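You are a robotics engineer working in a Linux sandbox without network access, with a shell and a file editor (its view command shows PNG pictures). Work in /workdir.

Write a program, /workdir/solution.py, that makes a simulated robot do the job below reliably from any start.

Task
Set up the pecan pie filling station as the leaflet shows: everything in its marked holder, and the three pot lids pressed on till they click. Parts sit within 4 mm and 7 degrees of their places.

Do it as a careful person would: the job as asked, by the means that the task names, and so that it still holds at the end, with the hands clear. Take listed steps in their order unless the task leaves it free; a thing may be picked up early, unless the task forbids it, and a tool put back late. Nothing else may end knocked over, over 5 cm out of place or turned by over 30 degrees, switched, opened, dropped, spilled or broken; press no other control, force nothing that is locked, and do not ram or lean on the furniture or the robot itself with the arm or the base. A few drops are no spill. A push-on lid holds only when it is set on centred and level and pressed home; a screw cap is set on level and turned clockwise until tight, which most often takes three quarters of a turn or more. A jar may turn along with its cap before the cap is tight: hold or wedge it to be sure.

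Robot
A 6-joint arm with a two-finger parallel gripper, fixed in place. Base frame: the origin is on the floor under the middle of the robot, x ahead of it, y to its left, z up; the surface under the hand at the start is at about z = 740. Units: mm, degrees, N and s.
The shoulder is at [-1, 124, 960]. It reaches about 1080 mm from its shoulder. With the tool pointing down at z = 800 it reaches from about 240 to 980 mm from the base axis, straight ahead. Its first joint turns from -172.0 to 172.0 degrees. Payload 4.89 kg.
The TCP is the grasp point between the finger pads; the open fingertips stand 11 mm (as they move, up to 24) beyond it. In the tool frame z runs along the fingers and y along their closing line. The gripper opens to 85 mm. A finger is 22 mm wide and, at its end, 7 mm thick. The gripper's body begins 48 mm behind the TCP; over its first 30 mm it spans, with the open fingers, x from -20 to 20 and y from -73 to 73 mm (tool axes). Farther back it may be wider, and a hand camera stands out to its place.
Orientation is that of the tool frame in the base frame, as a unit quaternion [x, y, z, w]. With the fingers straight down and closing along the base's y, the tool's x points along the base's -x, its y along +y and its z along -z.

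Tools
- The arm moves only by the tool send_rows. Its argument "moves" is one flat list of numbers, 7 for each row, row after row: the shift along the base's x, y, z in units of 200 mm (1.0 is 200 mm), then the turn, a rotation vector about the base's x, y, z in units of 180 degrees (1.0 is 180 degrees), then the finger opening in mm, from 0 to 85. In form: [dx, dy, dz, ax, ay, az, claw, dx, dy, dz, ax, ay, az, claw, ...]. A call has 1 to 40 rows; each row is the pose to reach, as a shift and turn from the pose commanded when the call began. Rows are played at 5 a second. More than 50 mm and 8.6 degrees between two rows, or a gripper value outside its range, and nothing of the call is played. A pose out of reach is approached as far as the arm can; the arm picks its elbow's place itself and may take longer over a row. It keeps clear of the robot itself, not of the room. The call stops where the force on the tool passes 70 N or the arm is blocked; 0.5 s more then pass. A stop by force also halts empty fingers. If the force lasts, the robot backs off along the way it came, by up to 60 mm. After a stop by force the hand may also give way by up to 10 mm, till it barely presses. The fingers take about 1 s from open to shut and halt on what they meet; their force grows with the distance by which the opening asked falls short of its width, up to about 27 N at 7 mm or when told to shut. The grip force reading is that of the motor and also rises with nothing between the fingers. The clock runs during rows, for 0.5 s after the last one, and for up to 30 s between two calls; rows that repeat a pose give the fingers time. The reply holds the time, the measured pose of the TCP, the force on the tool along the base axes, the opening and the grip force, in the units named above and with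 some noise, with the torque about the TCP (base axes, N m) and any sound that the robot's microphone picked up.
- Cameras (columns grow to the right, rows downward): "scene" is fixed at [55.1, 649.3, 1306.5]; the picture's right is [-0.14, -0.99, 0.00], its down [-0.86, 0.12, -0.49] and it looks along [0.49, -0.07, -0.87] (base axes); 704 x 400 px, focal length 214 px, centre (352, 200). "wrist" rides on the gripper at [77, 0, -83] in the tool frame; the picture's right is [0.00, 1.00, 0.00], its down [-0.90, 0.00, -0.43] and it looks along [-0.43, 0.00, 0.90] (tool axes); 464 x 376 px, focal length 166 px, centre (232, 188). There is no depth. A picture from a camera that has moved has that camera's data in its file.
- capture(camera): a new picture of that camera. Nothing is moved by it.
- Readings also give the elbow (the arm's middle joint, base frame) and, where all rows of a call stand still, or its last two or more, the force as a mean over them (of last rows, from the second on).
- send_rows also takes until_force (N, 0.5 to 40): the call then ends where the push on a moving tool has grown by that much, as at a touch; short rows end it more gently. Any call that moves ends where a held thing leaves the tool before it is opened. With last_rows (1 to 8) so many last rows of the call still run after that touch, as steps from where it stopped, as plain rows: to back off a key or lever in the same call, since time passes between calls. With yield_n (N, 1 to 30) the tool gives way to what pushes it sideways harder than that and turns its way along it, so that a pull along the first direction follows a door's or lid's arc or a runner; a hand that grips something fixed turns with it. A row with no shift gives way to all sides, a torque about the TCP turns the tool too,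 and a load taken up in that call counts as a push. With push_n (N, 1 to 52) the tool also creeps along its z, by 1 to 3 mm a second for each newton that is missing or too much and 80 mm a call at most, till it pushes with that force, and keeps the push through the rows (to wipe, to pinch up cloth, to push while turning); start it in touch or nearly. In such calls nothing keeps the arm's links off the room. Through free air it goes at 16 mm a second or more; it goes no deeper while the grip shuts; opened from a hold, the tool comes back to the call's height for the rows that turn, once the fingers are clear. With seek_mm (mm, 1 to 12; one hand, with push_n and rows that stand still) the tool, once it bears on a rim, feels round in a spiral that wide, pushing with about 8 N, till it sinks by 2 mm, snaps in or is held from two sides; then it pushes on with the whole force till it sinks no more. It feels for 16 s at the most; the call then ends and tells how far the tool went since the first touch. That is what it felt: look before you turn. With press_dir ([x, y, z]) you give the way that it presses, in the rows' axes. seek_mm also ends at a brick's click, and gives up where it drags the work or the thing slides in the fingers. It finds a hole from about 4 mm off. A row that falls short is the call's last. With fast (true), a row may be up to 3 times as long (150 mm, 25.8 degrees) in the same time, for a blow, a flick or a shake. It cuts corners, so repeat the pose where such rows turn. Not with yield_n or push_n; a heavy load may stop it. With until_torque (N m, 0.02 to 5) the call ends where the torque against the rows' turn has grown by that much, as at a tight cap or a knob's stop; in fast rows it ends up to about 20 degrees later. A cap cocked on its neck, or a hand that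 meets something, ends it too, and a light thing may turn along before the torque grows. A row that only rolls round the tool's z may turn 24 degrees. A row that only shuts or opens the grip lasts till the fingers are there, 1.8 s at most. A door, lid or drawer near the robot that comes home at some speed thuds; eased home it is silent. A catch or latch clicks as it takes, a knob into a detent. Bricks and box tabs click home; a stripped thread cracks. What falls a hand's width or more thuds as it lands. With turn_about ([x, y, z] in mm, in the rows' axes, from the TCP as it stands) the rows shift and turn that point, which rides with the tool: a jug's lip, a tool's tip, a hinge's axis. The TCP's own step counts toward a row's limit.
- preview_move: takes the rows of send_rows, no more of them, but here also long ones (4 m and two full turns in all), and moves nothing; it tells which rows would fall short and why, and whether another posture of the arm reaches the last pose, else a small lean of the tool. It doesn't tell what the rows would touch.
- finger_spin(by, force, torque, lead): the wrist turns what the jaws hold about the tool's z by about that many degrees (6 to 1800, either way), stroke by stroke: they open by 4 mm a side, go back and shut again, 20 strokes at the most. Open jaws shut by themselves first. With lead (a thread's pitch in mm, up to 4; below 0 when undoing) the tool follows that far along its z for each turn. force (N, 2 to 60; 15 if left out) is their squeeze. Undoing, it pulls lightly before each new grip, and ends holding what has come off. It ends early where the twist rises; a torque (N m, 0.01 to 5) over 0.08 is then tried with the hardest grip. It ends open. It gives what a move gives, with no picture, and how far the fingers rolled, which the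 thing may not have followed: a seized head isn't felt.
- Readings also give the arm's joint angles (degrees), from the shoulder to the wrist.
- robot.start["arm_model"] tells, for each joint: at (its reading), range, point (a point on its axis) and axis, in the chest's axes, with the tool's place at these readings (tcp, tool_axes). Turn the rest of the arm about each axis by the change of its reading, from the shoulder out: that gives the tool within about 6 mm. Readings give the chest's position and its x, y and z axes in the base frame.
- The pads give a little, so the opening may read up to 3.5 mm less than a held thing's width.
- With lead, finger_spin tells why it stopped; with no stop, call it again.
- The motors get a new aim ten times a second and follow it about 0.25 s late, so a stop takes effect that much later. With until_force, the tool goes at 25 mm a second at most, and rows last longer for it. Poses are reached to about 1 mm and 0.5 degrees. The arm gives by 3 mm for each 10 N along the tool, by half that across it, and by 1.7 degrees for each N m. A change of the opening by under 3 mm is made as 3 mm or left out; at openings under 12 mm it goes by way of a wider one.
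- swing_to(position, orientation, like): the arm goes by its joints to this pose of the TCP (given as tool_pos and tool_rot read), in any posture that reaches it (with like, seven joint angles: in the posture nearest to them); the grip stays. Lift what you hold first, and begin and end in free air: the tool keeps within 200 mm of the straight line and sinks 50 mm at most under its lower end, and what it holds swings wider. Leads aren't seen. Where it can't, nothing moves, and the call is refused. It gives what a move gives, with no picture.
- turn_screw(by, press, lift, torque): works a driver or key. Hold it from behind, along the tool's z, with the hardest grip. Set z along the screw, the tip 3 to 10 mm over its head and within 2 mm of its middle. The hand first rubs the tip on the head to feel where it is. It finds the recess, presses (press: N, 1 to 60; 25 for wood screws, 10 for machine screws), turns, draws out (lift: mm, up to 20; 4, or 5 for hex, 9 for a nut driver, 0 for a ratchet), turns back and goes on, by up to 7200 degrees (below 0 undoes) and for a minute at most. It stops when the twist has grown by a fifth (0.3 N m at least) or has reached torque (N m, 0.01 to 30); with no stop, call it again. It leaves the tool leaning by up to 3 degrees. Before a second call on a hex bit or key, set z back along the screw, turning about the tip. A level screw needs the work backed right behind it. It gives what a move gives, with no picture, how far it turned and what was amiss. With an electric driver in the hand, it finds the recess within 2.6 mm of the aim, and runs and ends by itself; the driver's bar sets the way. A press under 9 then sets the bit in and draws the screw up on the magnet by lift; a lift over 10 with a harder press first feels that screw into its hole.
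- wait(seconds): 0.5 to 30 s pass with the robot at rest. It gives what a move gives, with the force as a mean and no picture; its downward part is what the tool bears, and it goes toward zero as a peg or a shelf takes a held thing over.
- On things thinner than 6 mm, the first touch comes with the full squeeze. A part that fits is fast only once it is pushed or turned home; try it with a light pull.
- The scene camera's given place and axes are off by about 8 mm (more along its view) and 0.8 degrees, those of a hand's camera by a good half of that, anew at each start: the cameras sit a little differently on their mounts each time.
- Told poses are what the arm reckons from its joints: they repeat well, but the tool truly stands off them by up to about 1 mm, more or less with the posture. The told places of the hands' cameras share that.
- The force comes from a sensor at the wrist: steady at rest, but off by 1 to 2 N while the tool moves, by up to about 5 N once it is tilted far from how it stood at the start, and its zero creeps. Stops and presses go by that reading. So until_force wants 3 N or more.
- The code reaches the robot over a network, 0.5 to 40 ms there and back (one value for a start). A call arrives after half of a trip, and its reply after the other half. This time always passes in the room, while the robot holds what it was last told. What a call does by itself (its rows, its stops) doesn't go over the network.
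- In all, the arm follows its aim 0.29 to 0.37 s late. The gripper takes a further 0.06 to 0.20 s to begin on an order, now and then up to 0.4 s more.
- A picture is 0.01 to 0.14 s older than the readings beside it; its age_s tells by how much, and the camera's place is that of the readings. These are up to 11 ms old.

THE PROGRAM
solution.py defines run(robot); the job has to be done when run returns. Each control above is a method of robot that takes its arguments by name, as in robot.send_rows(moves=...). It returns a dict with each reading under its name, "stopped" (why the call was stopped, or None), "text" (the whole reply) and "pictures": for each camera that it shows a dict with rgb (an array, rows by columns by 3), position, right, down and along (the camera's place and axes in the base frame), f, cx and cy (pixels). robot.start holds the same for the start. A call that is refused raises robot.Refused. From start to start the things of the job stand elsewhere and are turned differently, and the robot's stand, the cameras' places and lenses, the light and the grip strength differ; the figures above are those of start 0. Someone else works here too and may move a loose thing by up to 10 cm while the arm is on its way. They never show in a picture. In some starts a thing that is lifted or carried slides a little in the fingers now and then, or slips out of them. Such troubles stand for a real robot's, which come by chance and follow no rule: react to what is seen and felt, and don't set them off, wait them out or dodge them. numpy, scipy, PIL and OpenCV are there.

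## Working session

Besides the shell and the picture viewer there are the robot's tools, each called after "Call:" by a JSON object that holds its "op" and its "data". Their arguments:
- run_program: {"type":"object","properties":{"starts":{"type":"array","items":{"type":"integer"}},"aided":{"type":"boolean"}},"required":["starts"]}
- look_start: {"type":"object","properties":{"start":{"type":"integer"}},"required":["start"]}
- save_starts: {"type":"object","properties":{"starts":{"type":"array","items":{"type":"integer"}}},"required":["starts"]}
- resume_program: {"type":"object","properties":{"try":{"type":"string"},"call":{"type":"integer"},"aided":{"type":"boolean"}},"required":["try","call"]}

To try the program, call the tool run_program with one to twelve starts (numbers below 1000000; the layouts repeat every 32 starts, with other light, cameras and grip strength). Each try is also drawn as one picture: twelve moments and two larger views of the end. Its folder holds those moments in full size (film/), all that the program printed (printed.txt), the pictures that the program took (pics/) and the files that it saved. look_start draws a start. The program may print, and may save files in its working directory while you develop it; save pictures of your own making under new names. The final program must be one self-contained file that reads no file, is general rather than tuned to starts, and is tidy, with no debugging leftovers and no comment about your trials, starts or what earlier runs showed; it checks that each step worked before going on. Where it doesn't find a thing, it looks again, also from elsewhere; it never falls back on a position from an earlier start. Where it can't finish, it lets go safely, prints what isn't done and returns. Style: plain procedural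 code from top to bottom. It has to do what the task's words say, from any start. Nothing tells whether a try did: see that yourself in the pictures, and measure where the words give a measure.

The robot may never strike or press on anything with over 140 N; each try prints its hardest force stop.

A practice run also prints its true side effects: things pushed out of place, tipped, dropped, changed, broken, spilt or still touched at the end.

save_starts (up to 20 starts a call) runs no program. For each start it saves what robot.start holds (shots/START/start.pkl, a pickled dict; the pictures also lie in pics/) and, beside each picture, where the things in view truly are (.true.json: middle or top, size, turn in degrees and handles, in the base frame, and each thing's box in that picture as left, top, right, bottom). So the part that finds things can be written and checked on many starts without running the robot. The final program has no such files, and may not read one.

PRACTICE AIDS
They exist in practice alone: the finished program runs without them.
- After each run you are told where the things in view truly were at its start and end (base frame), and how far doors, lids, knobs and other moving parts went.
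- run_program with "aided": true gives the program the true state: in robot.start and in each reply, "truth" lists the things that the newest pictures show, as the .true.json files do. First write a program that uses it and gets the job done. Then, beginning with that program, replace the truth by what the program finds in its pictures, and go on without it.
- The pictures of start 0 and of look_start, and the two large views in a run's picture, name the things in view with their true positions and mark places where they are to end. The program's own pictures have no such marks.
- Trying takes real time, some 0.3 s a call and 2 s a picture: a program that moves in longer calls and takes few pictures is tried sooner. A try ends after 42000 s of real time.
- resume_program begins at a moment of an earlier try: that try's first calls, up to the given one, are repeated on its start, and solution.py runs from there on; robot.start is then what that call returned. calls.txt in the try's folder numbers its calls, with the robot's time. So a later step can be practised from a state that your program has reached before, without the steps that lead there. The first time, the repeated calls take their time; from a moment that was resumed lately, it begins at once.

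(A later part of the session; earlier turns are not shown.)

Call:
{"op": "run_program", "data": {"starts": [4993,4994,4996,4997,4999,5000,5002,5003,5005,5006,5008,5009]}}

```text
start 4993: the program ran to its end; ended at 995 s after 678 calls; force stops 0; side effects: none; picture: runs/040_start4993/film.png
truly, at the start (base frame, mm): filling station tray middle [356.0, 452.0, 763.0], turned -47.0 degrees; small mixing bowl middle [148.0, 810.0, 778.0], turned 85.0 degrees; brown egg middle [34.0, 532.0, 762.0], turned 106.0 degrees; brown egg middle [33.0, 650.0, 762.0], turned -39.0 degrees; brown egg middle [-100.0, 763.0, 760.0], turned 173.0 degrees; sugar pot middle [577.0, 220.0, 782.0], turned 51.0 degrees; pecan pot middle [759.0, 243.0, 782.0], turned 8.0 degrees; chocolate chip pot middle [819.0, 340.0, 782.0], turned 108.0 degrees; corn syrup bottle middle [661.0, 86.0, 807.0], turned -112.0 degrees; bourbon bottle middle [476.0, 170.0, 796.0], turned 93.0 degrees; short whisk middle [250.0, 316.0, 759.0], turned -45.0 degrees; pot lid middle [667.0, 284.0, 747.0], turned 112.0 degrees; pot lid middle [754.0, 56.0, 747.0], turned -109.0 degrees; pot lid middle [593.0, 5.0, 747.0], turned -160.0 degrees
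truly, at the end (base frame, mm): filling station tray middle [356.0, 452.0, 763.0], turned -47.0 degrees; small mixing bowl middle [297.0, 549.0, 789.0], turned 83.0 degrees; brown egg middle [311.0, 384.0, 779.0], turned 105.0 degrees; brown egg middle [359.0, 329.0, 779.0], turned -30.0 degrees; brown egg middle [411.0, 272.0, 779.0], turned -50.0 degrees; sugar pot middle [365.0, 436.0, 793.0], turned 111.0 degrees; pecan pot middle [417.0, 379.0, 793.0], turned 8.0 degrees; chocolate chip pot middle [469.0, 322.0, 793.0], turned 108.0 degrees; corn syrup bottle middle [447.0, 467.0, 818.0], turned -112.0 degrees; bourbon bottle middle [508.0, 402.0, 807.0], turned 93.0 degrees; short whisk middle [170.0, 523.0, 865.0], turned 30.0 degrees; pot lid middle [417.0, 379.0, 834.0], turned 97.0 degrees; pot lid middle [469.0, 322.0, 834.0], turned -109.0 degrees; pot lid middle [365.0, 436.0, 834.0], turned -100.0 degrees
bowl: 1.1 mm aside, -0.1 mm high, 0.3 degrees
egg 3: 2.7 mm aside, -0.7 mm high, 6.1 degrees
egg 3: 2.7 mm aside, -0.7 mm high, 4.1 degrees
egg 3: 2.8 mm aside, -0.7 mm high, 4.2 degrees
egg 2: 3.2 mm aside, -0.9 mm high, 9.1 degrees
egg 2: 2.8 mm aside, -0.7 mm high, 4.5 degrees
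egg 2: 3.0 mm aside, -0.7 mm high, 5.4 degrees
egg 2: 2.7 mm aside, -0.7 mm high, 4.3 degrees
egg 2: 3.1 mm aside, -0.7 mm high, 7.0 degrees
egg 2: 2.7 mm aside, -0.6 mm high, 3.6 degrees
egg 1: 2.3 mm aside, -0.8 mm high, 4.5 degrees
egg 3: 2.8 mm aside, -0.6 mm high, 4.2 degrees
egg 2: 2.6 mm aside, -0.7 mm high, 3.7 degrees
egg 1: 2.3 mm aside, -0.7 mm high, 4.5 degrees
syrup: 0.7 mm aside, 0.2 mm high, 0.1 degrees
bourbon: 0.4 mm aside, -0.4 mm high, 0.4 degrees
sugar: 0.5 mm aside, -0.5 mm high, 0.1 degrees
pecans: 0.6 mm aside, -0.3 mm high, 0.2 degrees
chocolate: 0.6 mm aside, -0.3 mm high, 0.4 degrees
whisk: 0.4 mm aside, 0.0 mm high, 0.1 degrees
egg 3: 2.8 mm aside, -0.6 mm high, 4.0 degrees
egg 2: 2.8 mm aside, -0.3 mm high, 3.3 degrees
egg 1: 2.4 mm aside, -0.6 mm high, 4.4 degrees
done

start 4994: the program ran to its end; ended at 1422 s after 873 calls; force stops 0; side effects: none; picture: runs/040_start4994/film.png
truly, at the start (base frame, mm): filling station tray middle [378.0, 419.0, 763.0], turned -44.0 degrees; small mixing bowl middle [179.0, 731.0, 778.0], turned 162.0 degrees; brown egg middle [-93.0, 547.0, 759.0], turned 39.0 degrees; brown egg middle [154.0, 402.0, 760.0], turned 87.0 degrees; brown egg middle [-11.0, 613.0, 761.0], turned -13.0 degrees; sugar pot middle [522.0, 180.0, 782.0], turned -33.0 degrees; pecan pot middle [605.0, 135.0, 782.0], turned -137.0 degrees; chocolate chip pot middle [693.0, 220.0, 782.0], turned 92.0 degrees; corn syrup bottle middle [445.0, 51.0, 807.0], turned 49.0 degrees; bourbon bottle middle [683.0, 111.0, 796.0], turned 30.0 degrees; short whisk middle [237.0, 269.0, 759.0], turned -52.0 degrees; pot lid middle [707.0, 4.0, 747.0], turned -166.0 degrees; pot lid middle [385.0, 120.0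, 747.0], turned 129.0 degrees; pot lid middle [567.0, 39.0, 747.0], turned -63.0 degrees; leaflet middle [584.0, 585.0, 873.0], turned -48.0 degrees
truly, at the end (base frame, mm): filling station tray middle [378.0, 419.0, 763.0], turned -44.0 degrees; small mixing bowl middle [313.0, 512.0, 789.0], turned 164.0 degrees; brown egg middle [389.0, 295.0, 779.0], turned -14.0 degrees; brown egg middle [449.0, 240.0, 779.0], turned 24.0 degrees; brown egg middle [333.0, 347.0, 779.0], turned -116.0 degrees; sugar pot middle [388.0, 403.0, 793.0], turned -34.0 degrees; pecan pot middle [444.0, 350.0, 793.0], turned -142.0 degrees; chocolate chip pot middle [499.0, 297.0, 793.0], turned 107.0 degrees; corn syrup bottle middle [429.0, 589.0, 764.0], turned -138.0 degrees; bourbon bottle middle [534.0, 378.0, 807.0], turned 30.0 degrees; short whisk middle [188.0, 478.0, 865.0], turned 30.0 degrees; pot lid middle [499.0, 297.0, 834.0], turned -166.0 degrees; pot lid middle [444.0, 350.0, 834.0], turned 144.0 degrees; pot lid middle [388.0, 403.0, 834.0], turned -53.0 degrees; leaflet middle [585.0, 586.0, 873.0], turned -48.0 degrees
bowl: 1.6 mm aside, -0.4 mm high, 0.2 degrees
egg 3: 2.8 mm aside, -0.7 mm high, 6.7 degrees
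egg 3: 2.6 mm aside, -0.5 mm high, 3.7 degrees
egg 2: 3.0 mm aside, -0.5 mm high, 7.1 degrees
egg 2: 2.7 mm aside, -0.6 mm high, 7.6 degrees
egg 2: 2.5 mm aside, -0.6 mm high, 5.1 degrees
egg 2: 2.7 mm aside, -0.5 mm high, 3.7 degrees
egg 1: 2.5 mm aside, -0.4 mm high, 4.3 degrees
egg 1: 2.7 mm aside, -0.7 mm high, 6.3 degrees
egg 1: 2.7 mm aside, -0.5 mm high, 3.5 degrees
egg 3: 2.7 mm aside, -0.5 mm high, 3.9 degrees
egg 2: 2.6 mm aside, -0.5 mm high, 3.7 degrees
egg 1: 2.7 mm aside, -0.5 mm high, 3.5 degrees
syrup: it slipped out of the fingers
syrup: it was not found
syrup: it was not found
syrup: it was not found
syrup: it was not found
syrup: it was not found
syrup: it was not found
syrup: it was not found
bourbon: 0.4 mm aside, -0.4 mm high, 0.1 degrees
sugar: 0.8 mm aside, -0.3 mm high, 0.2 degrees
pecans: 1.0 mm aside, -0.2 mm high, 0.3 degrees
chocolate: 1.0 mm aside, -0.4 mm high, 0.3 degrees
whisk: 0.9 mm aside, -0.1 mm high, 0.1 degrees
egg 3: 2.5 mm aside, -0.5 mm high, 4.0 degrees
egg 2: 2.6 mm aside, -0.4 mm high, 3.5 degrees
egg 1: 2.8 mm aside, -0.5 mm high, 4.0 degrees
syrup: it was not found
syrup: it was not found
syrup: it was not found
syrup: it was not found
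syrup: it was not found
syrup: it was not found
syrup: it was not found
syrup: it was not found
egg 3: 2.4 mm aside, -0.4 mm high, 3.7 degrees
egg 2: 2.6 mm aside, -0.4 mm high, 3.5 degrees
egg 1: 2.8 mm aside, -0.4 mm high, 4.1 degrees
syrup: it was not found
syrup: it was not found
syrup: it was not found
syrup: it was not found
syrup: it was not found
syrup: it was not found
syrup: it was not found
syrup: it was not found
egg 3: 2.4 mm aside, -0.4 mm high, 3.7 degrees
egg 2: 2.6 mm aside, -0.3 mm high, 3.5 degrees
egg 1: 2.8 mm aside, -0.3 mm high, 4.0 degrees
not done: syrup

start 4996: the program ran to its end; ended at 912 s after 640 calls; force stops 0; side effects: none; picture: runs/040_start4996/film.png
truly, at the start (base frame, mm): filling station tray middle [495.0, 430.0, 763.0], turned -46.0 degrees; small mixing bowl middle [296.0, 734.0, 778.0], turned -121.0 degrees; brown egg middle [79.0, 551.0, 760.0], turned 61.0 degrees; brown egg middle [173.0, 417.0, 759.0], turned 28.0 degrees; brown egg middle [26.0, 723.0, 759.0], turned -101.0 degrees; sugar pot middle [965.0, 178.0, 782.0], turned 169.0 degrees; pecan pot middle [712.0, 217.0, 782.0], turned -50.0 degrees; chocolate chip pot middle [767.0, 285.0, 782.0], turned -174.0 degrees; corn syrup bottle middle [754.0, 55.0, 807.0], turned 111.0 degrees; bourbon bottle middle [807.0, 125.0, 796.0], turned 114.0 degrees; short whisk middle [291.0, 362.0, 759.0], turned -46.0 degrees; pot lid middle [516.0, 152.0, 747.0], turned -88.0 degrees; pot lid middle [643.0, 137.0, 747.0], turned -179.0 degrees; pot lid middle [791.0, -42.0, 747.0], turned 17.0 degrees; egg flat middle [140.0, 564.0, 749.0], turned -47.0 degrees; leaflet middle [749.0, 551.0, 873.0], turned -42.0 degrees
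truly, at the end (base frame, mm): filling station tray middle [495.0, 430.0, 763.0], turned -46.0 degrees; small mixing bowl middle [435.0, 523.0, 789.0], turned -121.0 degrees; brown egg middle [453.0, 362.0, 779.0], turned 162.0 degrees; brown egg middle [506.0, 308.0, 779.0], turned 142.0 degrees; brown egg middle [560.0, 251.0, 779.0], turned 135.0 degrees; sugar pot middle [505.0, 413.0, 793.0], turned -176.0 degrees; pecan pot middle [558.0, 358.0, 793.0], turned -50.0 degrees; chocolate chip pot middle [612.0, 303.0, 793.0], turned -158.0 degrees; corn syrup bottle middle [585.0, 448.0, 818.0], turned 111.0 degrees; bourbon bottle middle [649.0, 384.0, 807.0], turned 114.0 degrees; short whisk middle [308.0, 495.0, 865.0], turned 15.0 degrees; pot lid middle [612.0, 303.0, 834.0], turned -87.0 degrees; pot lid middle [505.0, 413.0, 834.0], turned -105.0 degrees; pot lid middle [558.0, 358.0, 834.0], turned 18.0 degrees
bowl: 1.4 mm aside, -0.7 mm high, 0.4 degrees
egg 3: 2.8 mm aside, -1.1 mm high, 8.5 degrees
egg 3: 2.3 mm aside, -0.7 mm high, 3.9 degrees
egg 2: 2.4 mm aside, -1.0 mm high, 6.9 degrees
egg 2: 2.4 mm aside, -0.8 mm high, 4.4 degrees
egg 1: 2.4 mm aside, -0.9 mm high, 6.5 degrees
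egg 1: 2.9 mm aside, -1.2 mm high, 8.3 degrees
egg 1: 2.5 mm aside, -0.8 mm high, 3.2 degrees
egg 3: 2.3 mm aside, -0.8 mm high, 4.0 degrees
egg 2: 2.4 mm aside, -0.8 mm high, 4.5 degrees
egg 1: 2.6 mm aside, -0.7 mm high, 3.1 degrees
syrup: 0.9 mm aside, -0.3 mm high, 0.0 degrees
bourbon: 0.3 mm aside, -0.5 mm high, 0.2 degrees
sugar: 0.3 mm aside, -0.7 mm high, 0.9 degrees
pecans: 0.6 mm aside, -0.3 mm high, 0.3 degrees
chocolate: 0.3 mm aside, -0.6 mm high, 0.4 degrees
whisk: 0.4 mm aside, -0.5 mm high, 0.3 degrees
egg 3: 2.3 mm aside, -0.6 mm high, 4.5 degrees
egg 2: 2.4 mm aside, -0.5 mm high, 5.1 degrees
egg 1: 2.5 mm aside, -0.6 mm high, 3.8 degrees
done

start 4997: the program ran to its end; ended at 871 s after 619 calls; force stops 0; side effects: none; picture: runs/040_start4997/film.png
truly, at the start (base frame, mm): filling station tray middle [539.0, 414.0, 763.0], turned -43.0 degrees; small mixing bowl middle [294.0, 816.0, 778.0], turned -169.0 degrees; brown egg middle [61.0, 712.0, 760.0], turned -138.0 degrees; brown egg middle [108.0, 612.0, 760.0], turned 135.0 degrees; brown egg middle [276.0, 635.0, 760.0], turned -162.0 degrees; sugar pot middle [897.0, -35.0, 782.0], turned 109.0 degrees; pecan pot middle [977.0, 208.0, 782.0], turned 44.0 degrees; chocolate chip pot middle [807.0, 77.0, 782.0], turned 10.0 degrees; corn syrup bottle middle [788.0, 207.0, 807.0], turned 49.0 degrees; bourbon bottle middle [656.0, 166.0, 796.0], turned -176.0 degrees; short whisk middle [375.0, 310.0, 759.0], turned -44.0 degrees; pot lid middle [549.0, 147.0, 747.0], turned -68.0 degrees; pot lid middle [719.0, 19.0, 747.0], turned 130.0 degrees; pot lid middle [799.0, -76.0, 747.0], turned -95.0 degrees
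truly, at the end (base frame, mm): filling station tray middle [539.0, 414.0, 763.0], turned -43.0 degrees; small mixing bowl middle [473.0, 507.0, 789.0], turned -170.0 degrees; brown egg middle [556.0, 290.0, 779.0], turned 28.0 degrees; brown egg middle [499.0, 341.0, 779.0], turned 112.0 degrees; brown egg middle [609.0, 236.0, 779.0], turned 89.0 degrees; sugar pot middle [549.0, 398.0, 793.0], turned 19.0 degrees; pecan pot middle [605.0, 347.0, 793.0], turned 74.0 degrees; chocolate chip pot middle [661.0, 294.0, 793.0], turned 40.0 degrees; corn syrup bottle middle [629.0, 437.0, 818.0], turned 49.0 degrees; bourbon bottle middle [695.0, 376.0, 807.0], turned -176.0 degrees; short whisk middle [349.0, 470.0, 865.0], turned 15.0 degrees; pot lid middle [549.0, 398.0, 834.0], turned -173.0 degrees; pot lid middle [605.0, 347.0, 834.0], turned 115.0 degrees; pot lid middle [661.0, 294.0, 834.0], turned -95.0 degrees
bowl: 1.9 mm aside, -0.5 mm high, 0.2 degrees
egg 3: 2.9 mm aside, -0.7 mm high, 6.0 degrees
egg 3: 2.7 mm aside, -0.7 mm high, 4.0 degrees
egg 3: 2.8 mm aside, -0.7 mm high, 4.5 degrees
egg 2: 2.6 mm aside, -0.8 mm high, 4.7 degrees
egg 2: 2.5 mm aside, -0.8 mm high, 3.6 degrees
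egg 1: 2.7 mm aside, -0.9 mm high, 7.8 degrees
egg 1: 3.1 mm aside, -0.8 mm high, 7.1 degrees
egg 1: 2.6 mm aside, -0.7 mm high, 3.1 degrees
egg 3: 2.8 mm aside, -0.7 mm high, 4.9 degrees
egg 2: 2.5 mm aside, -0.8 mm high, 3.9 degrees
egg 1: 2.6 mm aside, -0.7 mm high, 3.0 degrees
syrup: 0.3 mm aside, 0.1 mm high, 0.1 degrees
bourbon: 0.5 mm aside, -0.3 mm high, 0.1 degrees
sugar: 1.0 mm aside, -0.4 mm high, 0.6 degrees
pecans: 0.5 mm aside, -0.4 mm high, 0.1 degrees
chocolate: 0.4 mm aside, -0.3 mm high, 0.3 degrees
whisk: 0.4 mm aside, -0.2 mm high, 0.2 degrees
egg 3: 2.8 mm aside, -0.4 mm high, 5.8 degrees
egg 2: 2.4 mm aside, -0.5 mm high, 3.8 degrees
egg 1: 2.6 mm aside, -0.4 mm high, 3.2 degrees
done

start 4999: the program ran to its end; ended at 1093 s after 743 calls; force stops 0; side effects: none; picture: runs/040_start4999/film.png
truly, at the start (base frame, mm): filling station tray middle [478.0, 482.0, 763.0], turned -46.0 degrees; small mixing bowl middle [266.0, 818.0, 778.0], turned -117.0 degrees; brown egg middle [207.0, 484.0, 759.0], turned -134.0 degrees; brown egg middle [110.0, 830.0, 759.0], turned 66.0 degrees; brown egg middle [61.0, 752.0, 760.0], turned 115.0 degrees; sugar pot middle [711.0, 320.0, 782.0], turned 164.0 degrees; pecan pot middle [640.0, 100.0, 782.0], turned 113.0 degrees; chocolate chip pot middle [755.0, 130.0, 782.0], turned -23.0 degrees; corn syrup bottle middle [876.0, 334.0, 807.0], turned -159.0 degrees; bourbon bottle middle [884.0, 103.0, 796.0], turned -107.0 degrees; short whisk middle [390.0, 339.0, 759.0], turned -45.0 degrees; pot lid middle [574.0, 158.0, 747.0], turned 138.0 degrees; pot lid middle [642.0, 228.0, 747.0], turned 171.0 degrees; pot lid middle [824.0, 11.0, 747.0], turned -85.0 degrees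; egg flat middle [138.0, 633.0, 749.0], turned -45.0 degrees
truly, at the end (base frame, mm): filling station tray middle [478.0, 482.0, 763.0], turned -46.0 degrees; small mixing bowl middle [418.0, 577.0, 789.0], turned -118.0 degrees; brown egg middle [488.0, 360.0, 779.0], turned 157.0 degrees; brown egg middle [543.0, 302.0, 779.0], turned 157.0 degrees; brown egg middle [432.0, 416.0, 779.0], turned 109.0 degrees; sugar pot middle [488.0, 466.0, 793.0], turned -121.0 degrees; pecan pot middle [541.0, 410.0, 793.0], turned 113.0 degrees; chocolate chip pot middle [595.0, 356.0, 793.0], turned -8.0 degrees; corn syrup bottle middle [569.0, 500.0, 818.0], turned -159.0 degrees; bourbon bottle middle [633.0, 436.0, 807.0], turned -107.0 degrees; short whisk middle [291.0, 548.0, 865.0], turned 15.0 degrees; pot lid middle [595.0, 356.0, 834.0], turned 138.0 degrees; pot lid middle [541.0, 410.0, 834.0], turned 171.0 degrees; pot lid middle [488.0, 466.0, 834.0], turned -10.0 degrees; leaflet middle [654.0, 685.0, 873.0], turned -44.0 degrees
bowl: 0.1 mm aside, -0.5 mm high, 0.2 degrees
egg 3: 3.1 mm aside, -0.8 mm high, 8.5 degrees
egg 3: 2.7 mm aside, -0.7 mm high, 4.5 degrees
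egg 3: 2.7 mm aside, -0.7 mm high, 4.0 degrees
egg 2: 2.3 mm aside, -0.7 mm high, 5.7 degrees
egg 2: 2.4 mm aside, -0.6 mm high, 5.1 degrees
egg 2: 2.9 mm aside, -1.0 mm high, 9.0 degrees
egg 2: 2.3 mm aside, -0.8 mm high, 4.1 degrees
egg 1: 2.7 mm aside, -0.8 mm high, 6.5 degrees
egg 1: 2.3 mm aside, -0.8 mm high, 4.3 degrees
egg 1: 2.5 mm aside, -0.8 mm high, 6.3 degrees
egg 1: 2.3 mm aside, -0.7 mm high, 4.8 degrees
egg 1: 2.5 mm aside, -0.7 mm high, 4.0 degrees
egg 1: 2.6 mm aside, -0.6 mm high, 4.2 degrees
egg 3: 2.8 mm aside, -0.7 mm high, 4.3 degrees
egg 2: 2.3 mm aside, -0.8 mm high, 4.3 degrees
egg 1: 2.6 mm aside, -0.7 mm high, 4.2 degrees
syrup: 0.5 mm aside, 0.1 mm high, 0.1 degrees
bourbon: 1.1 mm aside, -0.2 mm high, 0.2 degrees
sugar: 0.5 mm aside, -0.5 mm high, 0.3 degrees
pecans: 0.2 mm aside, -0.3 mm high, 0.1 degrees
chocolate: 0.5 mm aside, -0.2 mm high, 0.3 degrees
whisk: 0.1 mm aside, -0.1 mm high, 0.1 degrees
egg 3: 2.7 mm aside, -0.5 mm high, 4.6 degrees
egg 2: 2.3 mm aside, -0.4 mm high, 5.3 degrees
egg 1: 2.7 mm aside, -0.5 mm high, 4.4 degrees
done

start 5000: the program ran to its end; ended at 1072 s after 760 calls; force stops 0; side effects: none; picture: runs/040_start5000/film.png
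truly, at the start (base frame, mm): filling station tray middle [421.0, 581.0, 763.0], turned -42.0 degrees; small mixing bowl middle [202.0, 890.0, 778.0], turned -58.0 degrees; brown egg middle [141.0, 689.0, 765.0], turned -41.0 degrees; brown egg middle [93.0, 573.0, 759.0], turned -101.0 degrees; brown egg middle [60.0, 656.0, 762.0], turned 129.0 degrees; sugar pot middle [598.0, 362.0, 782.0], turned -114.0 degrees; pecan pot middle [785.0, 297.0, 782.0], turned -108.0 degrees; chocolate chip pot middle [692.0, 405.0, 782.0], turned 137.0 degrees; corn syrup bottle middle [617.0, 222.0, 807.0], turned -54.0 degrees; bourbon bottle middle [670.0, 313.0, 796.0], turned -171.0 degrees; short whisk middle [270.0, 431.0, 759.0], turned -51.0 degrees; pot lid middle [506.0, 225.0, 747.0], turned 36.0 degrees; pot lid middle [438.0, 293.0, 747.0], turned 49.0 degrees; pot lid middle [821.0, 184.0, 747.0], turned -83.0 degrees
truly, at the end (base frame, mm): filling station tray middle [420.0, 581.0, 763.0], turned -42.0 degrees; small mixing bowl middle [354.0, 673.0, 789.0], turned -58.0 degrees; brown egg middle [435.0, 459.0, 779.0], turned -64.0 degrees; brown egg middle [492.0, 407.0, 779.0], turned -159.0 degrees; brown egg middle [380.0, 507.0, 779.0], turned 44.0 degrees; sugar pot middle [432.0, 566.0, 793.0], turned -39.0 degrees; pecan pot middle [488.0, 512.0, 793.0], turned -108.0 degrees; chocolate chip pot middle [546.0, 461.0, 793.0], turned 152.0 degrees; corn syrup bottle middle [511.0, 605.0, 818.0], turned -53.0 degrees; bourbon bottle middle [577.0, 545.0, 807.0], turned -171.0 degrees; short whisk middle [230.0, 634.0, 865.0], turned 30.0 degrees; pot lid middle [546.0, 461.0, 834.0], turned 36.0 degrees; pot lid middle [488.0, 512.0, 834.0],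 turned 49.0 degrees; pot lid middle [432.0, 566.0, 834.0], turned -23.0 degrees
bowl: 1.2 mm aside, -0.2 mm high, 0.3 degrees
egg 3: 2.4 mm aside, -0.7 mm high, 6.3 degrees
egg 3: 2.8 mm aside, -0.7 mm high, 6.1 degrees
egg 3: 2.7 mm aside, -0.7 mm high, 4.3 degrees
egg 3: 2.8 mm aside, -0.6 mm high, 4.0 degrees
egg 3: 2.7 mm aside, -0.7 mm high, 3.9 degrees
egg 2: 4.0 mm aside, -1.1 mm high, 20.0 degrees
egg 2: 2.4 mm aside, -0.7 mm high, 6.4 degrees
egg 2: 2.7 mm aside, -0.7 mm high, 6.0 degrees
egg 2: 2.7 mm aside, -0.8 mm high, 6.6 degrees
egg 2: 2.6 mm aside, -0.6 mm high, 3.8 degrees
egg 2: 3.0 mm aside, -0.7 mm high, 8.2 degrees
egg 2: 2.8 mm aside, -0.5 mm high, 4.3 degrees
egg 1: 2.9 mm aside, -0.7 mm high, 7.7 degrees
egg 1: 2.5 mm aside, -0.6 mm high, 3.5 degrees
egg 3: 2.9 mm aside, -0.6 mm high, 4.5 degrees
egg 2: 2.7 mm aside, -0.5 mm high, 4.5 degrees
egg 1: 2.6 mm aside, -0.5 mm high, 3.4 degrees
syrup: 1.0 mm aside, -0.1 mm high, 0.3 degrees
bourbon: 0.5 mm aside, -0.4 mm high, 0.2 degrees
sugar: 0.2 mm aside, -0.5 mm high, 0.4 degrees
pecans: 0.8 mm aside, -0.3 mm high, 0.3 degrees
chocolate: 0.6 mm aside, -0.4 mm high, 0.4 degrees
whisk: 0.9 mm aside, -0.1 mm high, 0.2 degrees
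egg 3: 2.8 mm aside, -0.4 mm high, 4.6 degrees
egg 2: 2.8 mm aside, -0.1 mm high, 4.7 degrees
egg 1: 2.6 mm aside, -0.3 mm high, 3.5 degrees
done

start 5002: the program ran to its end; ended at 1031 s after 716 calls; force stops 0; side effects: none; picture: runs/040_start5002/film.png
truly, at the start (base frame, mm): filling station tray middle [446.0, 386.0, 763.0], turned -49.0 degrees; small mixing bowl middle [277.0, 784.0, 778.0], turned 41.0 degrees; brown egg middle [164.0, 633.0, 759.0], turned 47.0 degrees; brown egg middle [-23.0, 752.0, 759.0], turned -81.0 degrees; brown egg middle [219.0, 427.0, 760.0], turned 93.0 degrees; sugar pot middle [552.0, 30.0, 782.0], turned -46.0 degrees; pecan pot middle [755.0, -25.0, 782.0], turned 129.0 degrees; chocolate chip pot middle [865.0, 56.0, 782.0], turned 14.0 degrees; corn syrup bottle middle [810.0, 206.0, 807.0], turned -166.0 degrees; bourbon bottle middle [743.0, 277.0, 796.0], turned -75.0 degrees; short whisk middle [284.0, 273.0, 759.0], turned -40.0 degrees; pot lid middle [656.0, 214.0, 747.0], turned 116.0 degrees; pot lid middle [682.0, 70.0, 747.0], turned -171.0 degrees; pot lid middle [701.0, -107.0, 747.0], turned -86.0 degrees; leaflet middle [607.0, 581.0, 873.0], turned -47.0 degrees; egg flat middle [103.0, 527.0, 749.0], turned -45.0 degrees
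truly, at the end (base frame, mm): filling station tray middle [447.0, 386.0, 763.0], turned -49.0 degrees; small mixing bowl middle [392.0, 484.0, 789.0], turned 41.0 degrees; brown egg middle [500.0, 201.0, 779.0], turned 82.0 degrees; brown egg middle [451.0, 259.0, 779.0], turned 86.0 degrees; brown egg middle [397.0, 317.0, 779.0], turned 41.0 degrees; sugar pot middle [455.0, 370.0, 793.0], turned 29.0 degrees; pecan pot middle [506.0, 311.0, 793.0], turned 129.0 degrees; chocolate chip pot middle [556.0, 252.0, 793.0], turned 30.0 degrees; corn syrup bottle middle [538.0, 400.0, 818.0], turned -166.0 degrees; bourbon bottle middle [598.0, 332.0, 807.0], turned -76.0 degrees; short whisk middle [263.0, 462.0, 865.0], turned 15.0 degrees; pot lid middle [556.0, 252.0, 834.0], turned 116.0 degrees; pot lid middle [455.0, 370.0, 834.0], turned -95.0 degrees; pot lid middle [506.0, 311.0, 834.0], turned -86.0 degrees; leaflet middle [607.0, 581.0, 873.0], turned -47.0 degrees
bowl: 2.1 mm aside, -0.2 mm high, 0.2 degrees
egg 3: 3.0 mm aside, -0.6 mm high, 6.2 degrees
egg 3: 3.1 mm aside, -0.7 mm high, 6.9 degrees
egg 3: 2.9 mm aside, -0.7 mm high, 4.1 degrees
egg 3: 2.8 mm aside, -0.6 mm high, 3.7 degrees
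egg 2: 4.3 mm aside, -0.5 mm high, 9.4 degrees
egg 2: 2.9 mm aside, -0.8 mm high, 7.2 degrees
egg 2: 2.9 mm aside, -0.5 mm high, 5.4 degrees
egg 2: 3.0 mm aside, -0.4 mm high, 4.3 degrees
egg 1: 3.2 mm aside, -1.1 mm high, 9.5 degrees
egg 1: 2.7 mm aside, -0.7 mm high, 4.6 degrees
egg 1: 2.8 mm aside, -0.7 mm high, 5.1 degrees
egg 1: 2.6 mm aside, -0.7 mm high, 3.8 degrees
egg 3: 2.7 mm aside, -0.5 mm high, 3.6 degrees
egg 2: 3.0 mm aside, -0.5 mm high, 4.3 degrees
egg 1: 2.6 mm aside, -0.7 mm high, 3.8 degrees
syrup: 0.1 mm aside, 0.2 mm high, 0.2 degrees
bourbon: 0.2 mm aside, -0.2 mm high, 0.2 degrees
sugar: 0.7 mm aside, -0.4 mm high, 0.5 degrees
pecans: 0.5 mm aside, -0.3 mm high, 0.4 degrees
chocolate: 0.5 mm aside, -0.2 mm high, 0.4 degrees
whisk: 0.6 mm aside, -0.1 mm high, 0.2 degrees
egg 3: 2.6 mm aside, -0.4 mm high, 3.7 degrees
egg 2: 2.9 mm aside, -0.3 mm high, 4.4 degrees
egg 1: 2.6 mm aside, -0.5 mm high, 3.8 degrees
done

start 5003: the program ran to its end; ended at 1211 s after 827 calls; force stops 0; side effects: none; picture: runs/040_start5003/film.png
truly, at the start (base frame, mm): filling station tray middle [558.0, 538.0, 763.0], turned -46.0 degrees; small mixing bowl middle [401.0, 846.0, 778.0], turned 131.0 degrees; brown egg middle [51.0, 736.0, 759.0], turned -146.0 degrees; brown egg middle [259.0, 563.0, 759.0], turned -161.0 degrees; brown egg middle [96.0, 891.0, 760.0], turned -142.0 degrees; sugar pot middle [954.0, 323.0, 782.0], turned -116.0 degrees; pecan pot middle [732.0, 318.0, 782.0], turned -42.0 degrees; chocolate chip pot middle [807.0, 224.0, 782.0], turned -132.0 degrees; corn syrup bottle middle [845.0, 315.0, 807.0], turned 75.0 degrees; bourbon bottle middle [768.0, 382.0, 796.0], turned -178.0 degrees; short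 whisk middle [466.0, 342.0, 759.0], turned -27.0 degrees; pot lid middle [597.0, 240.0, 747.0], turned 49.0 degrees; pot lid middle [670.0, 168.0, 747.0], turned 114.0 degrees; pot lid middle [721.0, 58.0, 747.0], turned 133.0 degrees
truly, at the end (base frame, mm): filling station tray middle [558.0, 538.0, 763.0], turned -46.0 degrees; small mixing bowl middle [497.0, 634.0, 789.0], turned 129.0 degrees; brown egg middle [567.0, 417.0, 779.0], turned 109.0 degrees; brown egg middle [515.0, 468.0, 779.0], turned 111.0 degrees; brown egg middle [619.0, 357.0, 779.0], turned -32.0 degrees; sugar pot middle [567.0, 521.0, 793.0], turned -86.0 degrees; pecan pot middle [621.0, 467.0, 793.0], turned -42.0 degrees; chocolate chip pot middle [674.0, 411.0, 793.0], turned -132.0 degrees; corn syrup bottle middle [649.0, 556.0, 818.0], turned 75.0 degrees; bourbon bottle middle [712.0, 492.0, 807.0], turned -178.0 degrees; short whisk middle [372.0, 605.0, 865.0], turned 16.0 degrees; pot lid middle [674.0, 411.0, 834.0], turned 49.0 degrees; pot lid middle [567.0, 521.0, 834.0], turned -171.0 degrees; pot lid middle [621.0, 467.0, 834.0], turned 133.0 degrees
bowl: 0.9 mm aside, -0.5 mm high, 0.2 degrees
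egg 3: 2.3 mm aside, -0.8 mm high, 3.9 degrees
egg 2: 2.9 mm aside, -0.8 mm high, 5.9 degrees
egg 2: 2.8 mm aside, -0.7 mm high, 4.2 degrees
egg 2: 2.7 mm aside, -0.8 mm high, 5.4 degrees
egg 2: 2.5 mm aside, -0.9 mm high, 8.5 degrees
egg 2: 2.4 mm aside, -0.7 mm high, 3.7 degrees
egg 2: 2.6 mm aside, -0.8 mm high, 4.7 degrees
egg 2: 2.7 mm aside, -0.7 mm high, 5.2 degrees
egg 2: 2.8 mm aside, -0.7 mm high, 4.3 degrees
egg 1: 2.6 mm aside, -1.1 mm high, 7.0 degrees
egg 1: 2.3 mm aside, -0.9 mm high, 4.6 degrees
egg 1: 2.6 mm aside, -0.8 mm high, 5.0 degrees
egg 1: 3.0 mm aside, -1.2 mm high, 9.7 degrees
egg 1: 2.7 mm aside, -0.8 mm high, 4.3 degrees
egg 1: 2.8 mm aside, -0.7 mm high, 4.9 degrees
egg 1: 2.9 mm aside, -0.8 mm high, 4.4 degrees
egg 3: 2.4 mm aside, -0.8 mm high, 4.6 degrees
egg 2: 2.8 mm aside, -0.7 mm high, 4.7 degrees
egg 1: 2.8 mm aside, -0.9 mm high, 4.3 degrees
syrup: 0.4 mm aside, -0.1 mm high, 0.1 degrees
bourbon: 1.0 mm aside, -0.3 mm high, 0.0 degrees
sugar: 0.6 mm aside, -0.5 mm high, 0.4 degrees
pecans: 0.7 mm aside, -0.4 mm high, 0.3 degrees
chocolate: 0.4 mm aside, -0.4 mm high, 0.1 degrees
whisk: 0.7 mm aside, 0.3 mm high, 0.0 degrees
egg 3: 2.4 mm aside, -0.7 mm high, 4.1 degrees
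egg 2: 2.7 mm aside, -0.4 mm high, 5.0 degrees
egg 1: 2.9 mm aside, -0.5 mm high, 4.8 degrees
done

start 5005: the program ran to its end; ended at 972 s after 683 calls; force stops 0; side effects: none; picture: runs/040_start5005/film.png
truly, at the start (base frame, mm): filling station tray middle [529.0, 465.0, 763.0], turned -48.0 degrees; small mixing bowl middle [305.0, 780.0, 778.0], turned 84.0 degrees; brown egg middle [123.0, 702.0, 759.0], turned 38.0 degrees; brown egg middle [291.0, 512.0, 760.0], turned 145.0 degrees; brown egg middle [42.0, 613.0, 760.0], turned -158.0 degrees; sugar pot middle [980.0, 214.0, 782.0], turned -113.0 degrees; pecan pot middle [847.0, 61.0, 782.0], turned 37.0 degrees; chocolate chip pot middle [879.0, 180.0, 782.0], turned 34.0 degrees; corn syrup bottle middle [664.0, 155.0, 807.0], turned -68.0 degrees; bourbon bottle middle [750.0, 291.0, 796.0], turned 109.0 degrees; short whisk middle [390.0, 324.0, 759.0], turned -49.0 degrees; pot lid middle [709.0, -3.0, 747.0], turned -113.0 degrees; pot lid middle [897.0, 358.0, 747.0], turned -4.0 degrees; pot lid middle [540.0, 185.0, 747.0], turned 150.0 degrees; egg flat middle [173.0, 597.0, 749.0], turned -45.0 degrees
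truly, at the end (base frame, mm): filling station tray middle [529.0, 465.0, 763.0], turned -48.0 degrees; small mixing bowl middle [474.0, 562.0, 789.0], turned 84.0 degrees; brown egg middle [480.0, 401.0, 779.0], turned 114.0 degrees; brown egg middle [530.0, 340.0, 779.0], turned -107.0 degrees; brown egg middle [585.0, 281.0, 779.0], turned 132.0 degrees; sugar pot middle [537.0, 449.0, 793.0], turned 154.0 degrees; pecan pot middle [589.0, 391.0, 793.0], turned 37.0 degrees; chocolate chip pot middle [639.0, 334.0, 793.0], turned 48.0 degrees; corn syrup bottle middle [620.0, 480.0, 818.0], turned -68.0 degrees; bourbon bottle middle [681.0, 413.0, 807.0], turned 108.0 degrees; short whisk middle [344.0, 539.0, 865.0], turned 16.0 degrees; pot lid middle [537.0, 449.0, 834.0], turned -41.0 degrees; pot lid middle [589.0, 391.0, 834.0], turned -4.0 degrees; pot lid middle [639.0, 334.0, 834.0], turned 150.0 degrees
bowl: 1.0 mm aside, -0.5 mm high, 0.4 degrees
egg 3: 2.6 mm aside, -0.7 mm high, 4.6 degrees
egg 3: 2.7 mm aside, -0.8 mm high, 5.4 degrees
egg 3: 2.6 mm aside, -0.7 mm high, 4.6 degrees
egg 3: 2.7 mm aside, -0.7 mm high, 4.4 degrees
egg 2: 3.0 mm aside, -0.5 mm high, 9.7 degrees
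egg 2: 2.5 mm aside, -1.4 mm high, 7.7 degrees
egg 2: 2.6 mm aside, -0.7 mm high, 4.4 degrees
egg 1: 2.5 mm aside, -1.2 mm high, 8.2 degrees
egg 1: 2.3 mm aside, -0.7 mm high, 4.0 degrees
egg 3: 2.7 mm aside, -0.7 mm high, 4.5 degrees
egg 2: 2.5 mm aside, -1.1 mm high, 4.5 degrees
egg 1: 2.4 mm aside, -0.7 mm high, 4.1 degrees
syrup: 0.7 mm aside, -0.4 mm high, 0.3 degrees
bourbon: 0.8 mm aside, -0.4 mm high, 0.4 degrees
sugar: it slipped out of the fingers
sugar: 0.2 mm aside, -0.7 mm high, 1.1 degrees
pecans: 0.6 mm aside, -0.4 mm high, 0.4 degrees
chocolate: 0.7 mm aside, -0.5 mm high, 0.5 degrees
whisk: 0.6 mm aside, -0.6 mm high, 0.4 degrees
egg 3: 2.7 mm aside, -0.5 mm high, 4.3 degrees
egg 2: 2.5 mm aside, -0.4 mm high, 3.9 degrees
egg 1: 2.4 mm aside, -0.5 mm high, 4.4 degrees
done

start 5006: the program ran to its end; ended at 1027 s after 728 calls; force stops 0; side effects: none; picture: runs/040_start5006/film.png
truly, at the start (base frame, mm): filling station tray middle [477.0, 460.0, 763.0], turned -45.0 degrees; small mixing bowl middle [293.0, 772.0, 778.0], turned 144.0 degrees; brown egg middle [-20.0, 709.0, 759.0], turned -70.0 degrees; brown egg middle [182.0, 500.0, 759.0], turned 41.0 degrees; brown egg middle [270.0, 634.0, 760.0], turned -66.0 degrees; sugar pot middle [764.0, 544.0, 782.0], turned 47.0 degrees; pecan pot middle [825.0, 191.0, 782.0], turned -141.0 degrees; chocolate chip pot middle [856.0, 425.0, 782.0], turned 93.0 degrees; corn syrup bottle middle [718.0, 239.0, 807.0], turned 120.0 degrees; bourbon bottle middle [768.0, 66.0, 796.0], turned -171.0 degrees; short whisk middle [301.0, 396.0, 759.0], turned -48.0 degrees; pot lid middle [471.0, 211.0, 747.0], turned -161.0 degrees; pot lid middle [621.0, 185.0, 747.0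], turned -160.0 degrees; pot lid middle [707.0, -2.0, 747.0], turned -67.0 degrees; egg flat middle [152.0, 635.0, 749.0], turned -48.0 degrees
truly, at the end (base frame, mm): filling station tray middle [477.0, 460.0, 763.0], turned -45.0 degrees; small mixing bowl middle [418.0, 555.0, 789.0], turned 145.0 degrees; brown egg middle [541.0, 284.0, 779.0], turned -144.0 degrees; brown egg middle [436.0, 392.0, 779.0], turned 128.0 degrees; brown egg middle [489.0, 334.0, 779.0], turned 93.0 degrees; sugar pot middle [488.0, 444.0, 793.0], turned 28.0 degrees; pecan pot middle [541.0, 389.0, 793.0], turned -129.0 degrees; chocolate chip pot middle [596.0, 335.0, 793.0], turned 97.0 degrees; corn syrup bottle middle [567.0, 481.0, 818.0], turned 120.0 degrees; bourbon bottle middle [632.0, 416.0, 807.0], turned -170.0 degrees; short whisk middle [290.0, 524.0, 865.0], turned 16.0 degrees; pot lid middle [596.0, 335.0, 834.0], turned -161.0 degrees; pot lid middle [488.0, 444.0, 834.0], turned -85.0 degrees; pot lid middle [541.0, 389.0, 834.0], turned -67.0 degrees
bowl: 2.3 mm aside, -0.7 mm high, 0.4 degrees
egg 3: 3.1 mm aside, -1.0 mm high, 8.9 degrees
egg 3: 2.5 mm aside, -1.3 mm high, 8.2 degrees
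egg 3: 2.7 mm aside, -1.0 mm high, 8.0 degrees
egg 3: 2.6 mm aside, -0.8 mm high, 3.9 degrees
egg 3: 2.6 mm aside, -0.8 mm high, 4.4 degrees
egg 3: 2.6 mm aside, -1.3 mm high, 7.6 degrees
egg 3: 2.2 mm aside, -0.9 mm high, 3.8 degrees
egg 2: 2.7 mm aside, -0.9 mm high, 6.9 degrees
egg 2: 2.7 mm aside, -0.7 mm high, 3.8 degrees
egg 1: 2.4 mm aside, -0.8 mm high, 5.0 degrees
egg 1: 2.4 mm aside, -0.8 mm high, 4.4 degrees
egg 3: 2.3 mm aside, -0.8 mm high, 3.7 degrees
egg 2: 2.7 mm aside, -0.7 mm high, 3.5 degrees
egg 1: 2.3 mm aside, -0.8 mm high, 4.4 degrees
syrup: 1.2 mm aside, -0.1 mm high, 0.1 degrees
bourbon: 0.4 mm aside, -0.5 mm high, 0.2 degrees
sugar: 1.1 mm aside, -0.6 mm high, 0.6 degrees
pecans: 0.2 mm aside, -0.6 mm high, 0.6 degrees
chocolate: it slipped out of the fingers
chocolate: 0.9 mm aside, -0.5 mm high, 0.4 degrees
whisk: 0.7 mm aside, -0.2 mm high, 0.2 degrees
egg 3: 2.5 mm aside, -0.5 mm high, 4.9 degrees
egg 2: 2.7 mm aside, -0.4 mm high, 3.8 degrees
egg 1: 2.3 mm aside, -0.6 mm high, 5.1 degrees
done

start 5008: the program ran to its end; ended at 1153 s after 809 calls; force stops 0; side effects: none; picture: runs/040_start5008/film.png
truly, at the start (base frame, mm): filling station tray middle [365.0, 482.0, 763.0], turned -54.0 degrees; small mixing bowl middle [171.0, 826.0, 778.0], turned 84.0 degrees; brown egg middle [-59.0, 636.0, 761.0], turned 105.0 degrees; brown egg middle [121.0, 453.0, 759.0], turned 70.0 degrees; brown egg middle [-126.0, 727.0, 760.0], turned -73.0 degrees; sugar pot middle [672.0, 354.0, 782.0], turned 8.0 degrees; pecan pot middle [567.0, 160.0, 782.0], turned 32.0 degrees; chocolate chip pot middle [631.0, 54.0, 782.0], turned -145.0 degrees; corn syrup bottle middle [482.0, 46.0, 807.0], turned -8.0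 degrees; bourbon bottle middle [771.0, 281.0, 796.0], turned 82.0 degrees; short whisk middle [219.0, 333.0, 759.0], turned -47.0 degrees; pot lid middle [398.0, 140.0, 747.0], turned 159.0 degrees; pot lid middle [596.0, 258.0, 747.0], turned -138.0 degrees; pot lid middle [698.0, 248.0, 747.0], turned 50.0 degrees; leaflet middle [580.0, 712.0, 873.0], turned -41.0 degrees
truly, at the end (base frame, mm): filling station tray middle [365.0, 482.0, 763.0], turned -54.0 degrees; small mixing bowl middle [319.0, 585.0, 789.0], turned 83.0 degrees; brown egg middle [312.0, 419.0, 779.0], turned 91.0 degrees; brown egg middle [353.0, 359.0, 779.0], turned -23.0 degrees; brown egg middle [398.0, 296.0, 779.0], turned 169.0 degrees; sugar pot middle [371.0, 466.0, 793.0], turned 68.0 degrees; pecan pot middle [416.0, 402.0, 793.0], turned 35.0 degrees; chocolate chip pot middle [461.0, 339.0, 793.0], turned -145.0 degrees; corn syrup bottle middle [457.0, 488.0, 818.0], turned -8.0 degrees; bourbon bottle middle [509.0, 414.0, 807.0], turned 81.0 degrees; short whisk middle [189.0, 575.0, 865.0], turned 29.0 degrees; pot lid middle [371.0, 466.0, 834.0], turned -141.0 degrees; pot lid middle [416.0, 402.0, 834.0], turned -139.0 degrees; pot lid middle [461.0, 339.0, 834.0], turned 50.0 degrees
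bowl: 0.5 mm aside, -0.2 mm high, 0.5 degrees
egg 3: 3.1 mm aside, -1.5 mm high, 14.0 degrees
egg 3: 2.5 mm aside, -0.8 mm high, 4.2 degrees
egg 2: 2.9 mm aside, -0.9 mm high, 7.1 degrees
egg 2: 2.5 mm aside, -0.7 mm high, 3.6 degrees
egg 1: 2.8 mm aside, -0.9 mm high, 6.9 degrees
egg 1: 2.6 mm aside, -0.9 mm high, 8.0 degrees
egg 1: 2.9 mm aside, -1.0 mm high, 9.1 degrees
egg 1: 2.8 mm aside, -0.8 mm high, 4.7 degrees
egg 1: 2.7 mm aside, -0.7 mm high, 4.1 degrees
egg 1: 2.4 mm aside, -0.9 mm high, 7.4 degrees
egg 1: 2.7 mm aside, -1.0 mm high, 8.4 degrees
egg 1: 2.9 mm aside, -0.8 mm high, 5.7 degrees
egg 1: 2.7 mm aside, -0.8 mm high, 5.5 degrees
egg 1: 3.0 mm aside, -0.8 mm high, 6.8 degrees
egg 1: 2.9 mm aside, -1.0 mm high, 10.3 degrees
egg 1: 3.1 mm aside, -1.2 mm high, 11.1 degrees
egg 1: 2.8 mm aside, -0.7 mm high, 5.0 degrees
egg 3: 2.5 mm aside, -0.7 mm high, 4.6 degrees
egg 2: 2.7 mm aside, -0.8 mm high, 4.4 degrees
egg 1: 2.7 mm aside, -0.8 mm high, 5.1 degrees
syrup: 1.0 mm aside, -0.1 mm high, 0.2 degrees
bourbon: 2.0 mm aside, -0.6 mm high, 2.6 degrees
sugar: 0.7 mm aside, -0.3 mm high, 0.4 degrees
pecans: 0.1 mm aside, -0.3 mm high, 0.8 degrees
chocolate: 0.8 mm aside, -0.3 mm high, 0.9 degrees
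whisk: 0.2 mm aside, -0.2 mm high, 0.2 degrees
egg 3: 2.5 mm aside, -0.6 mm high, 4.9 degrees
egg 2: 2.8 mm aside, -0.4 mm high, 4.1 degrees
egg 1: 2.8 mm aside, -0.6 mm high, 5.8 degrees
done

start 5009: the program ran to its end; ended at 1114 s after 769 calls; force stops 0; side effects: none; picture: runs/040_start5009/film.png
truly, at the start (base frame, mm): filling station tray middle [490.0, 417.0, 763.0], turned -42.0 degrees; small mixing bowl middle [247.0, 754.0, 778.0], turned -101.0 degrees; brown egg middle [-24.0, 648.0, 760.0], turned -87.0 degrees; brown egg middle [253.0, 381.0, 759.0], turned 11.0 degrees; brown egg middle [141.0, 473.0, 760.0], turned -70.0 degrees; sugar pot middle [618.0, 80.0, 782.0], turned -162.0 degrees; pecan pot middle [673.0, 213.0, 782.0], turned -70.0 degrees; chocolate chip pot middle [895.0, 4.0, 782.0], turned -2.0 degrees; corn syrup bottle middle [684.0, -13.0, 807.0], turned 69.0 degrees; bourbon bottle middle [773.0, 337.0, 796.0], turned 54.0 degrees; short whisk middle [378.0, 257.0, 759.0], turned -52.0 degrees; pot lid middle [520.0, 122.0, 747.0], turned -72.0 degrees; pot lid middle [901.0, 312.0, 747.0], turned 28.0 degrees; pot lid middle [775.0, 188.0, 747.0], turned 115.0 degrees
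truly, at the end (base frame, mm): filling station tray middle [490.0, 417.0, 763.0], turned -42.0 degrees; small mixing bowl middle [422.0, 510.0, 789.0], turned -100.0 degrees; brown egg middle [563.0, 239.0, 779.0], turned -17.0 degrees; brown egg middle [504.0, 293.0, 779.0], turned -7.0 degrees; brown egg middle [451.0, 344.0, 779.0], turned 108.0 degrees; sugar pot middle [500.0, 401.0, 793.0], turned 108.0 degrees; pecan pot middle [557.0, 349.0, 793.0], turned -56.0 degrees; chocolate chip pot middle [613.0, 296.0, 793.0], turned 27.0 degrees; corn syrup bottle middle [580.0, 441.0, 818.0], turned 68.0 degrees; bourbon bottle middle [647.0, 380.0, 807.0], turned 54.0 degrees; short whisk middle [299.0, 472.0, 865.0], turned 15.0 degrees; pot lid middle [500.0, 401.0, 834.0], turned 3.0 degrees; pot lid middle [557.0, 349.0, 834.0], turned 28.0 degrees; pot lid middle [613.0, 296.0, 834.0], turned 102.0 degrees
bowl: 3.5 mm aside, -0.4 mm high, 1.0 degrees
egg 3: the tray is not where it was
egg 3: 2.2 mm aside, -1.6 mm high, 4.5 degrees
egg 3: 1.9 mm aside, -1.8 mm high, 4.9 degrees
egg 3: 2.9 mm aside, -3.0 mm high, 8.2 degrees
egg 3: 2.7 mm aside, -1.4 mm high, 7.6 degrees
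egg 3: 1.3 mm aside, -2.6 mm high, 2.8 degrees
egg 2: 2.3 mm aside, -1.5 mm high, 5.5 degrees
egg 2: 2.2 mm aside, -1.5 mm high, 3.2 degrees
egg 1: 2.0 mm aside, -2.3 mm high, 5.9 degrees
egg 1: 2.6 mm aside, -1.7 mm high, 5.6 degrees
egg 1: 2.4 mm aside, -1.7 mm high, 4.3 degrees
egg 1: 2.6 mm aside, -1.6 mm high, 5.2 degrees
egg 1: 2.3 mm aside, -2.0 mm high, 3.4 degrees
egg 3: 2.1 mm aside, -1.5 mm high, 3.2 degrees
egg 2: 2.3 mm aside, -1.5 mm high, 3.3 degrees
egg 1: 2.3 mm aside, -2.5 mm high, 3.4 degrees
syrup: 0.9 mm aside, -0.6 mm high, 0.6 degrees
bourbon: 1.0 mm aside, -1.1 mm high, 0.6 degrees
sugar: 0.4 mm aside, -1.0 mm high, 1.4 degrees
pecans: 0.7 mm aside, -1.1 mm high, 0.6 degrees
chocolate: 0.9 mm aside, -1.2 mm high, 0.6 degrees
whisk: 0.8 mm aside, -0.8 mm high, 1.4 degrees
egg 3: 2.2 mm aside, -1.0 mm high, 2.8 degrees
egg 2: 2.3 mm aside, -1.3 mm high, 4.1 degrees
egg 1: 2.7 mm aside, -1.0 mm high, 3.6 degrees
done
```

```bash
cd /workdir; md5sum solution.py dev/clean2.py; ls runs/040_start4994/pics | wc -l; ls runs/040_start4994/film; tail -2 runs/040_start5009/calls.txt; cat dev/res.py | head -30
```

```text
b8e29293ea3f9eec22431aee857ce503  solution.py
b8e29293ea3f9eec22431aee857ce503  dev/clean2.py
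388
00_0s.png
01_61s.png
02_105s.png
03_153s.png
04_225s.png
05_321s.png
06_397s.png
07_551s.png
08_848s.png
09_1063s.png
10_1242s.png
11_1422s.png
768 1110.7 s preview_move
769 1114.1 s send_rows
"""res.py run view_index step_index [extra.py] -> solution.py that resumes with the state as logged at that view"""
import sys, pickle, base64, glob
run, i, step = sys.argv[1], int(sys.argv[2]), int(sys.argv[3])
L = pickle.load(open(run + '/log.pkl', 'rb')); l = L[i]; nxt = L[min(i + 1, len(L) - 1)]
things = nxt['things'] if not any(t[4] for t in nxt['things']) and not any(t[4] for t in l['things']) else l['things']
blob = base64.b64encode(pickle.dumps(dict(things=[(k, p.tolist(), r.tolist(), pl, h) for k, p, r, pl, h in things], mount=l['mount'].tolist(), table=l['table'].tolist(), opening=l['opening']))).decode()
src = ''.join(open(f).read() for f in sorted(glob.glob('/workdir/src/*.py'))) + open('/workdir/dev/log.py').read()
src += f'''
import base64 as _b
_S = _pk.loads(_b.b64decode("{blob}"))
STEPS = STEPS[{step}:]
def take_stock():
    state.mount, state.table = np.array(_S['mount']), np.array(_S['table'])
    state.opening = _S['opening']
    for k, p, r, pl, h in _S['things']:
        t = new_thing(k, p, r); t.place = pl; state.things.append(t)
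        if k == 'tray': state.tray = t
        if h:
            state.held, state.width, state.opening = t, _S['opening'], (37.5 if k == 'egg' else 0)
            state.in_hand = (t.pos - state.tool[0]) @ state.tool[1], state.tool[1].T @ t.rot
    return True
'''
for f in sys.argv[4:]: src += open(f).read()
open('/workdir/solution.py', 'w').write(src); print('resume call', [int(r.split()[0]) for r in open(run + '/calls.txt') if 'capture' in r][i] - 1, l['time'])
```

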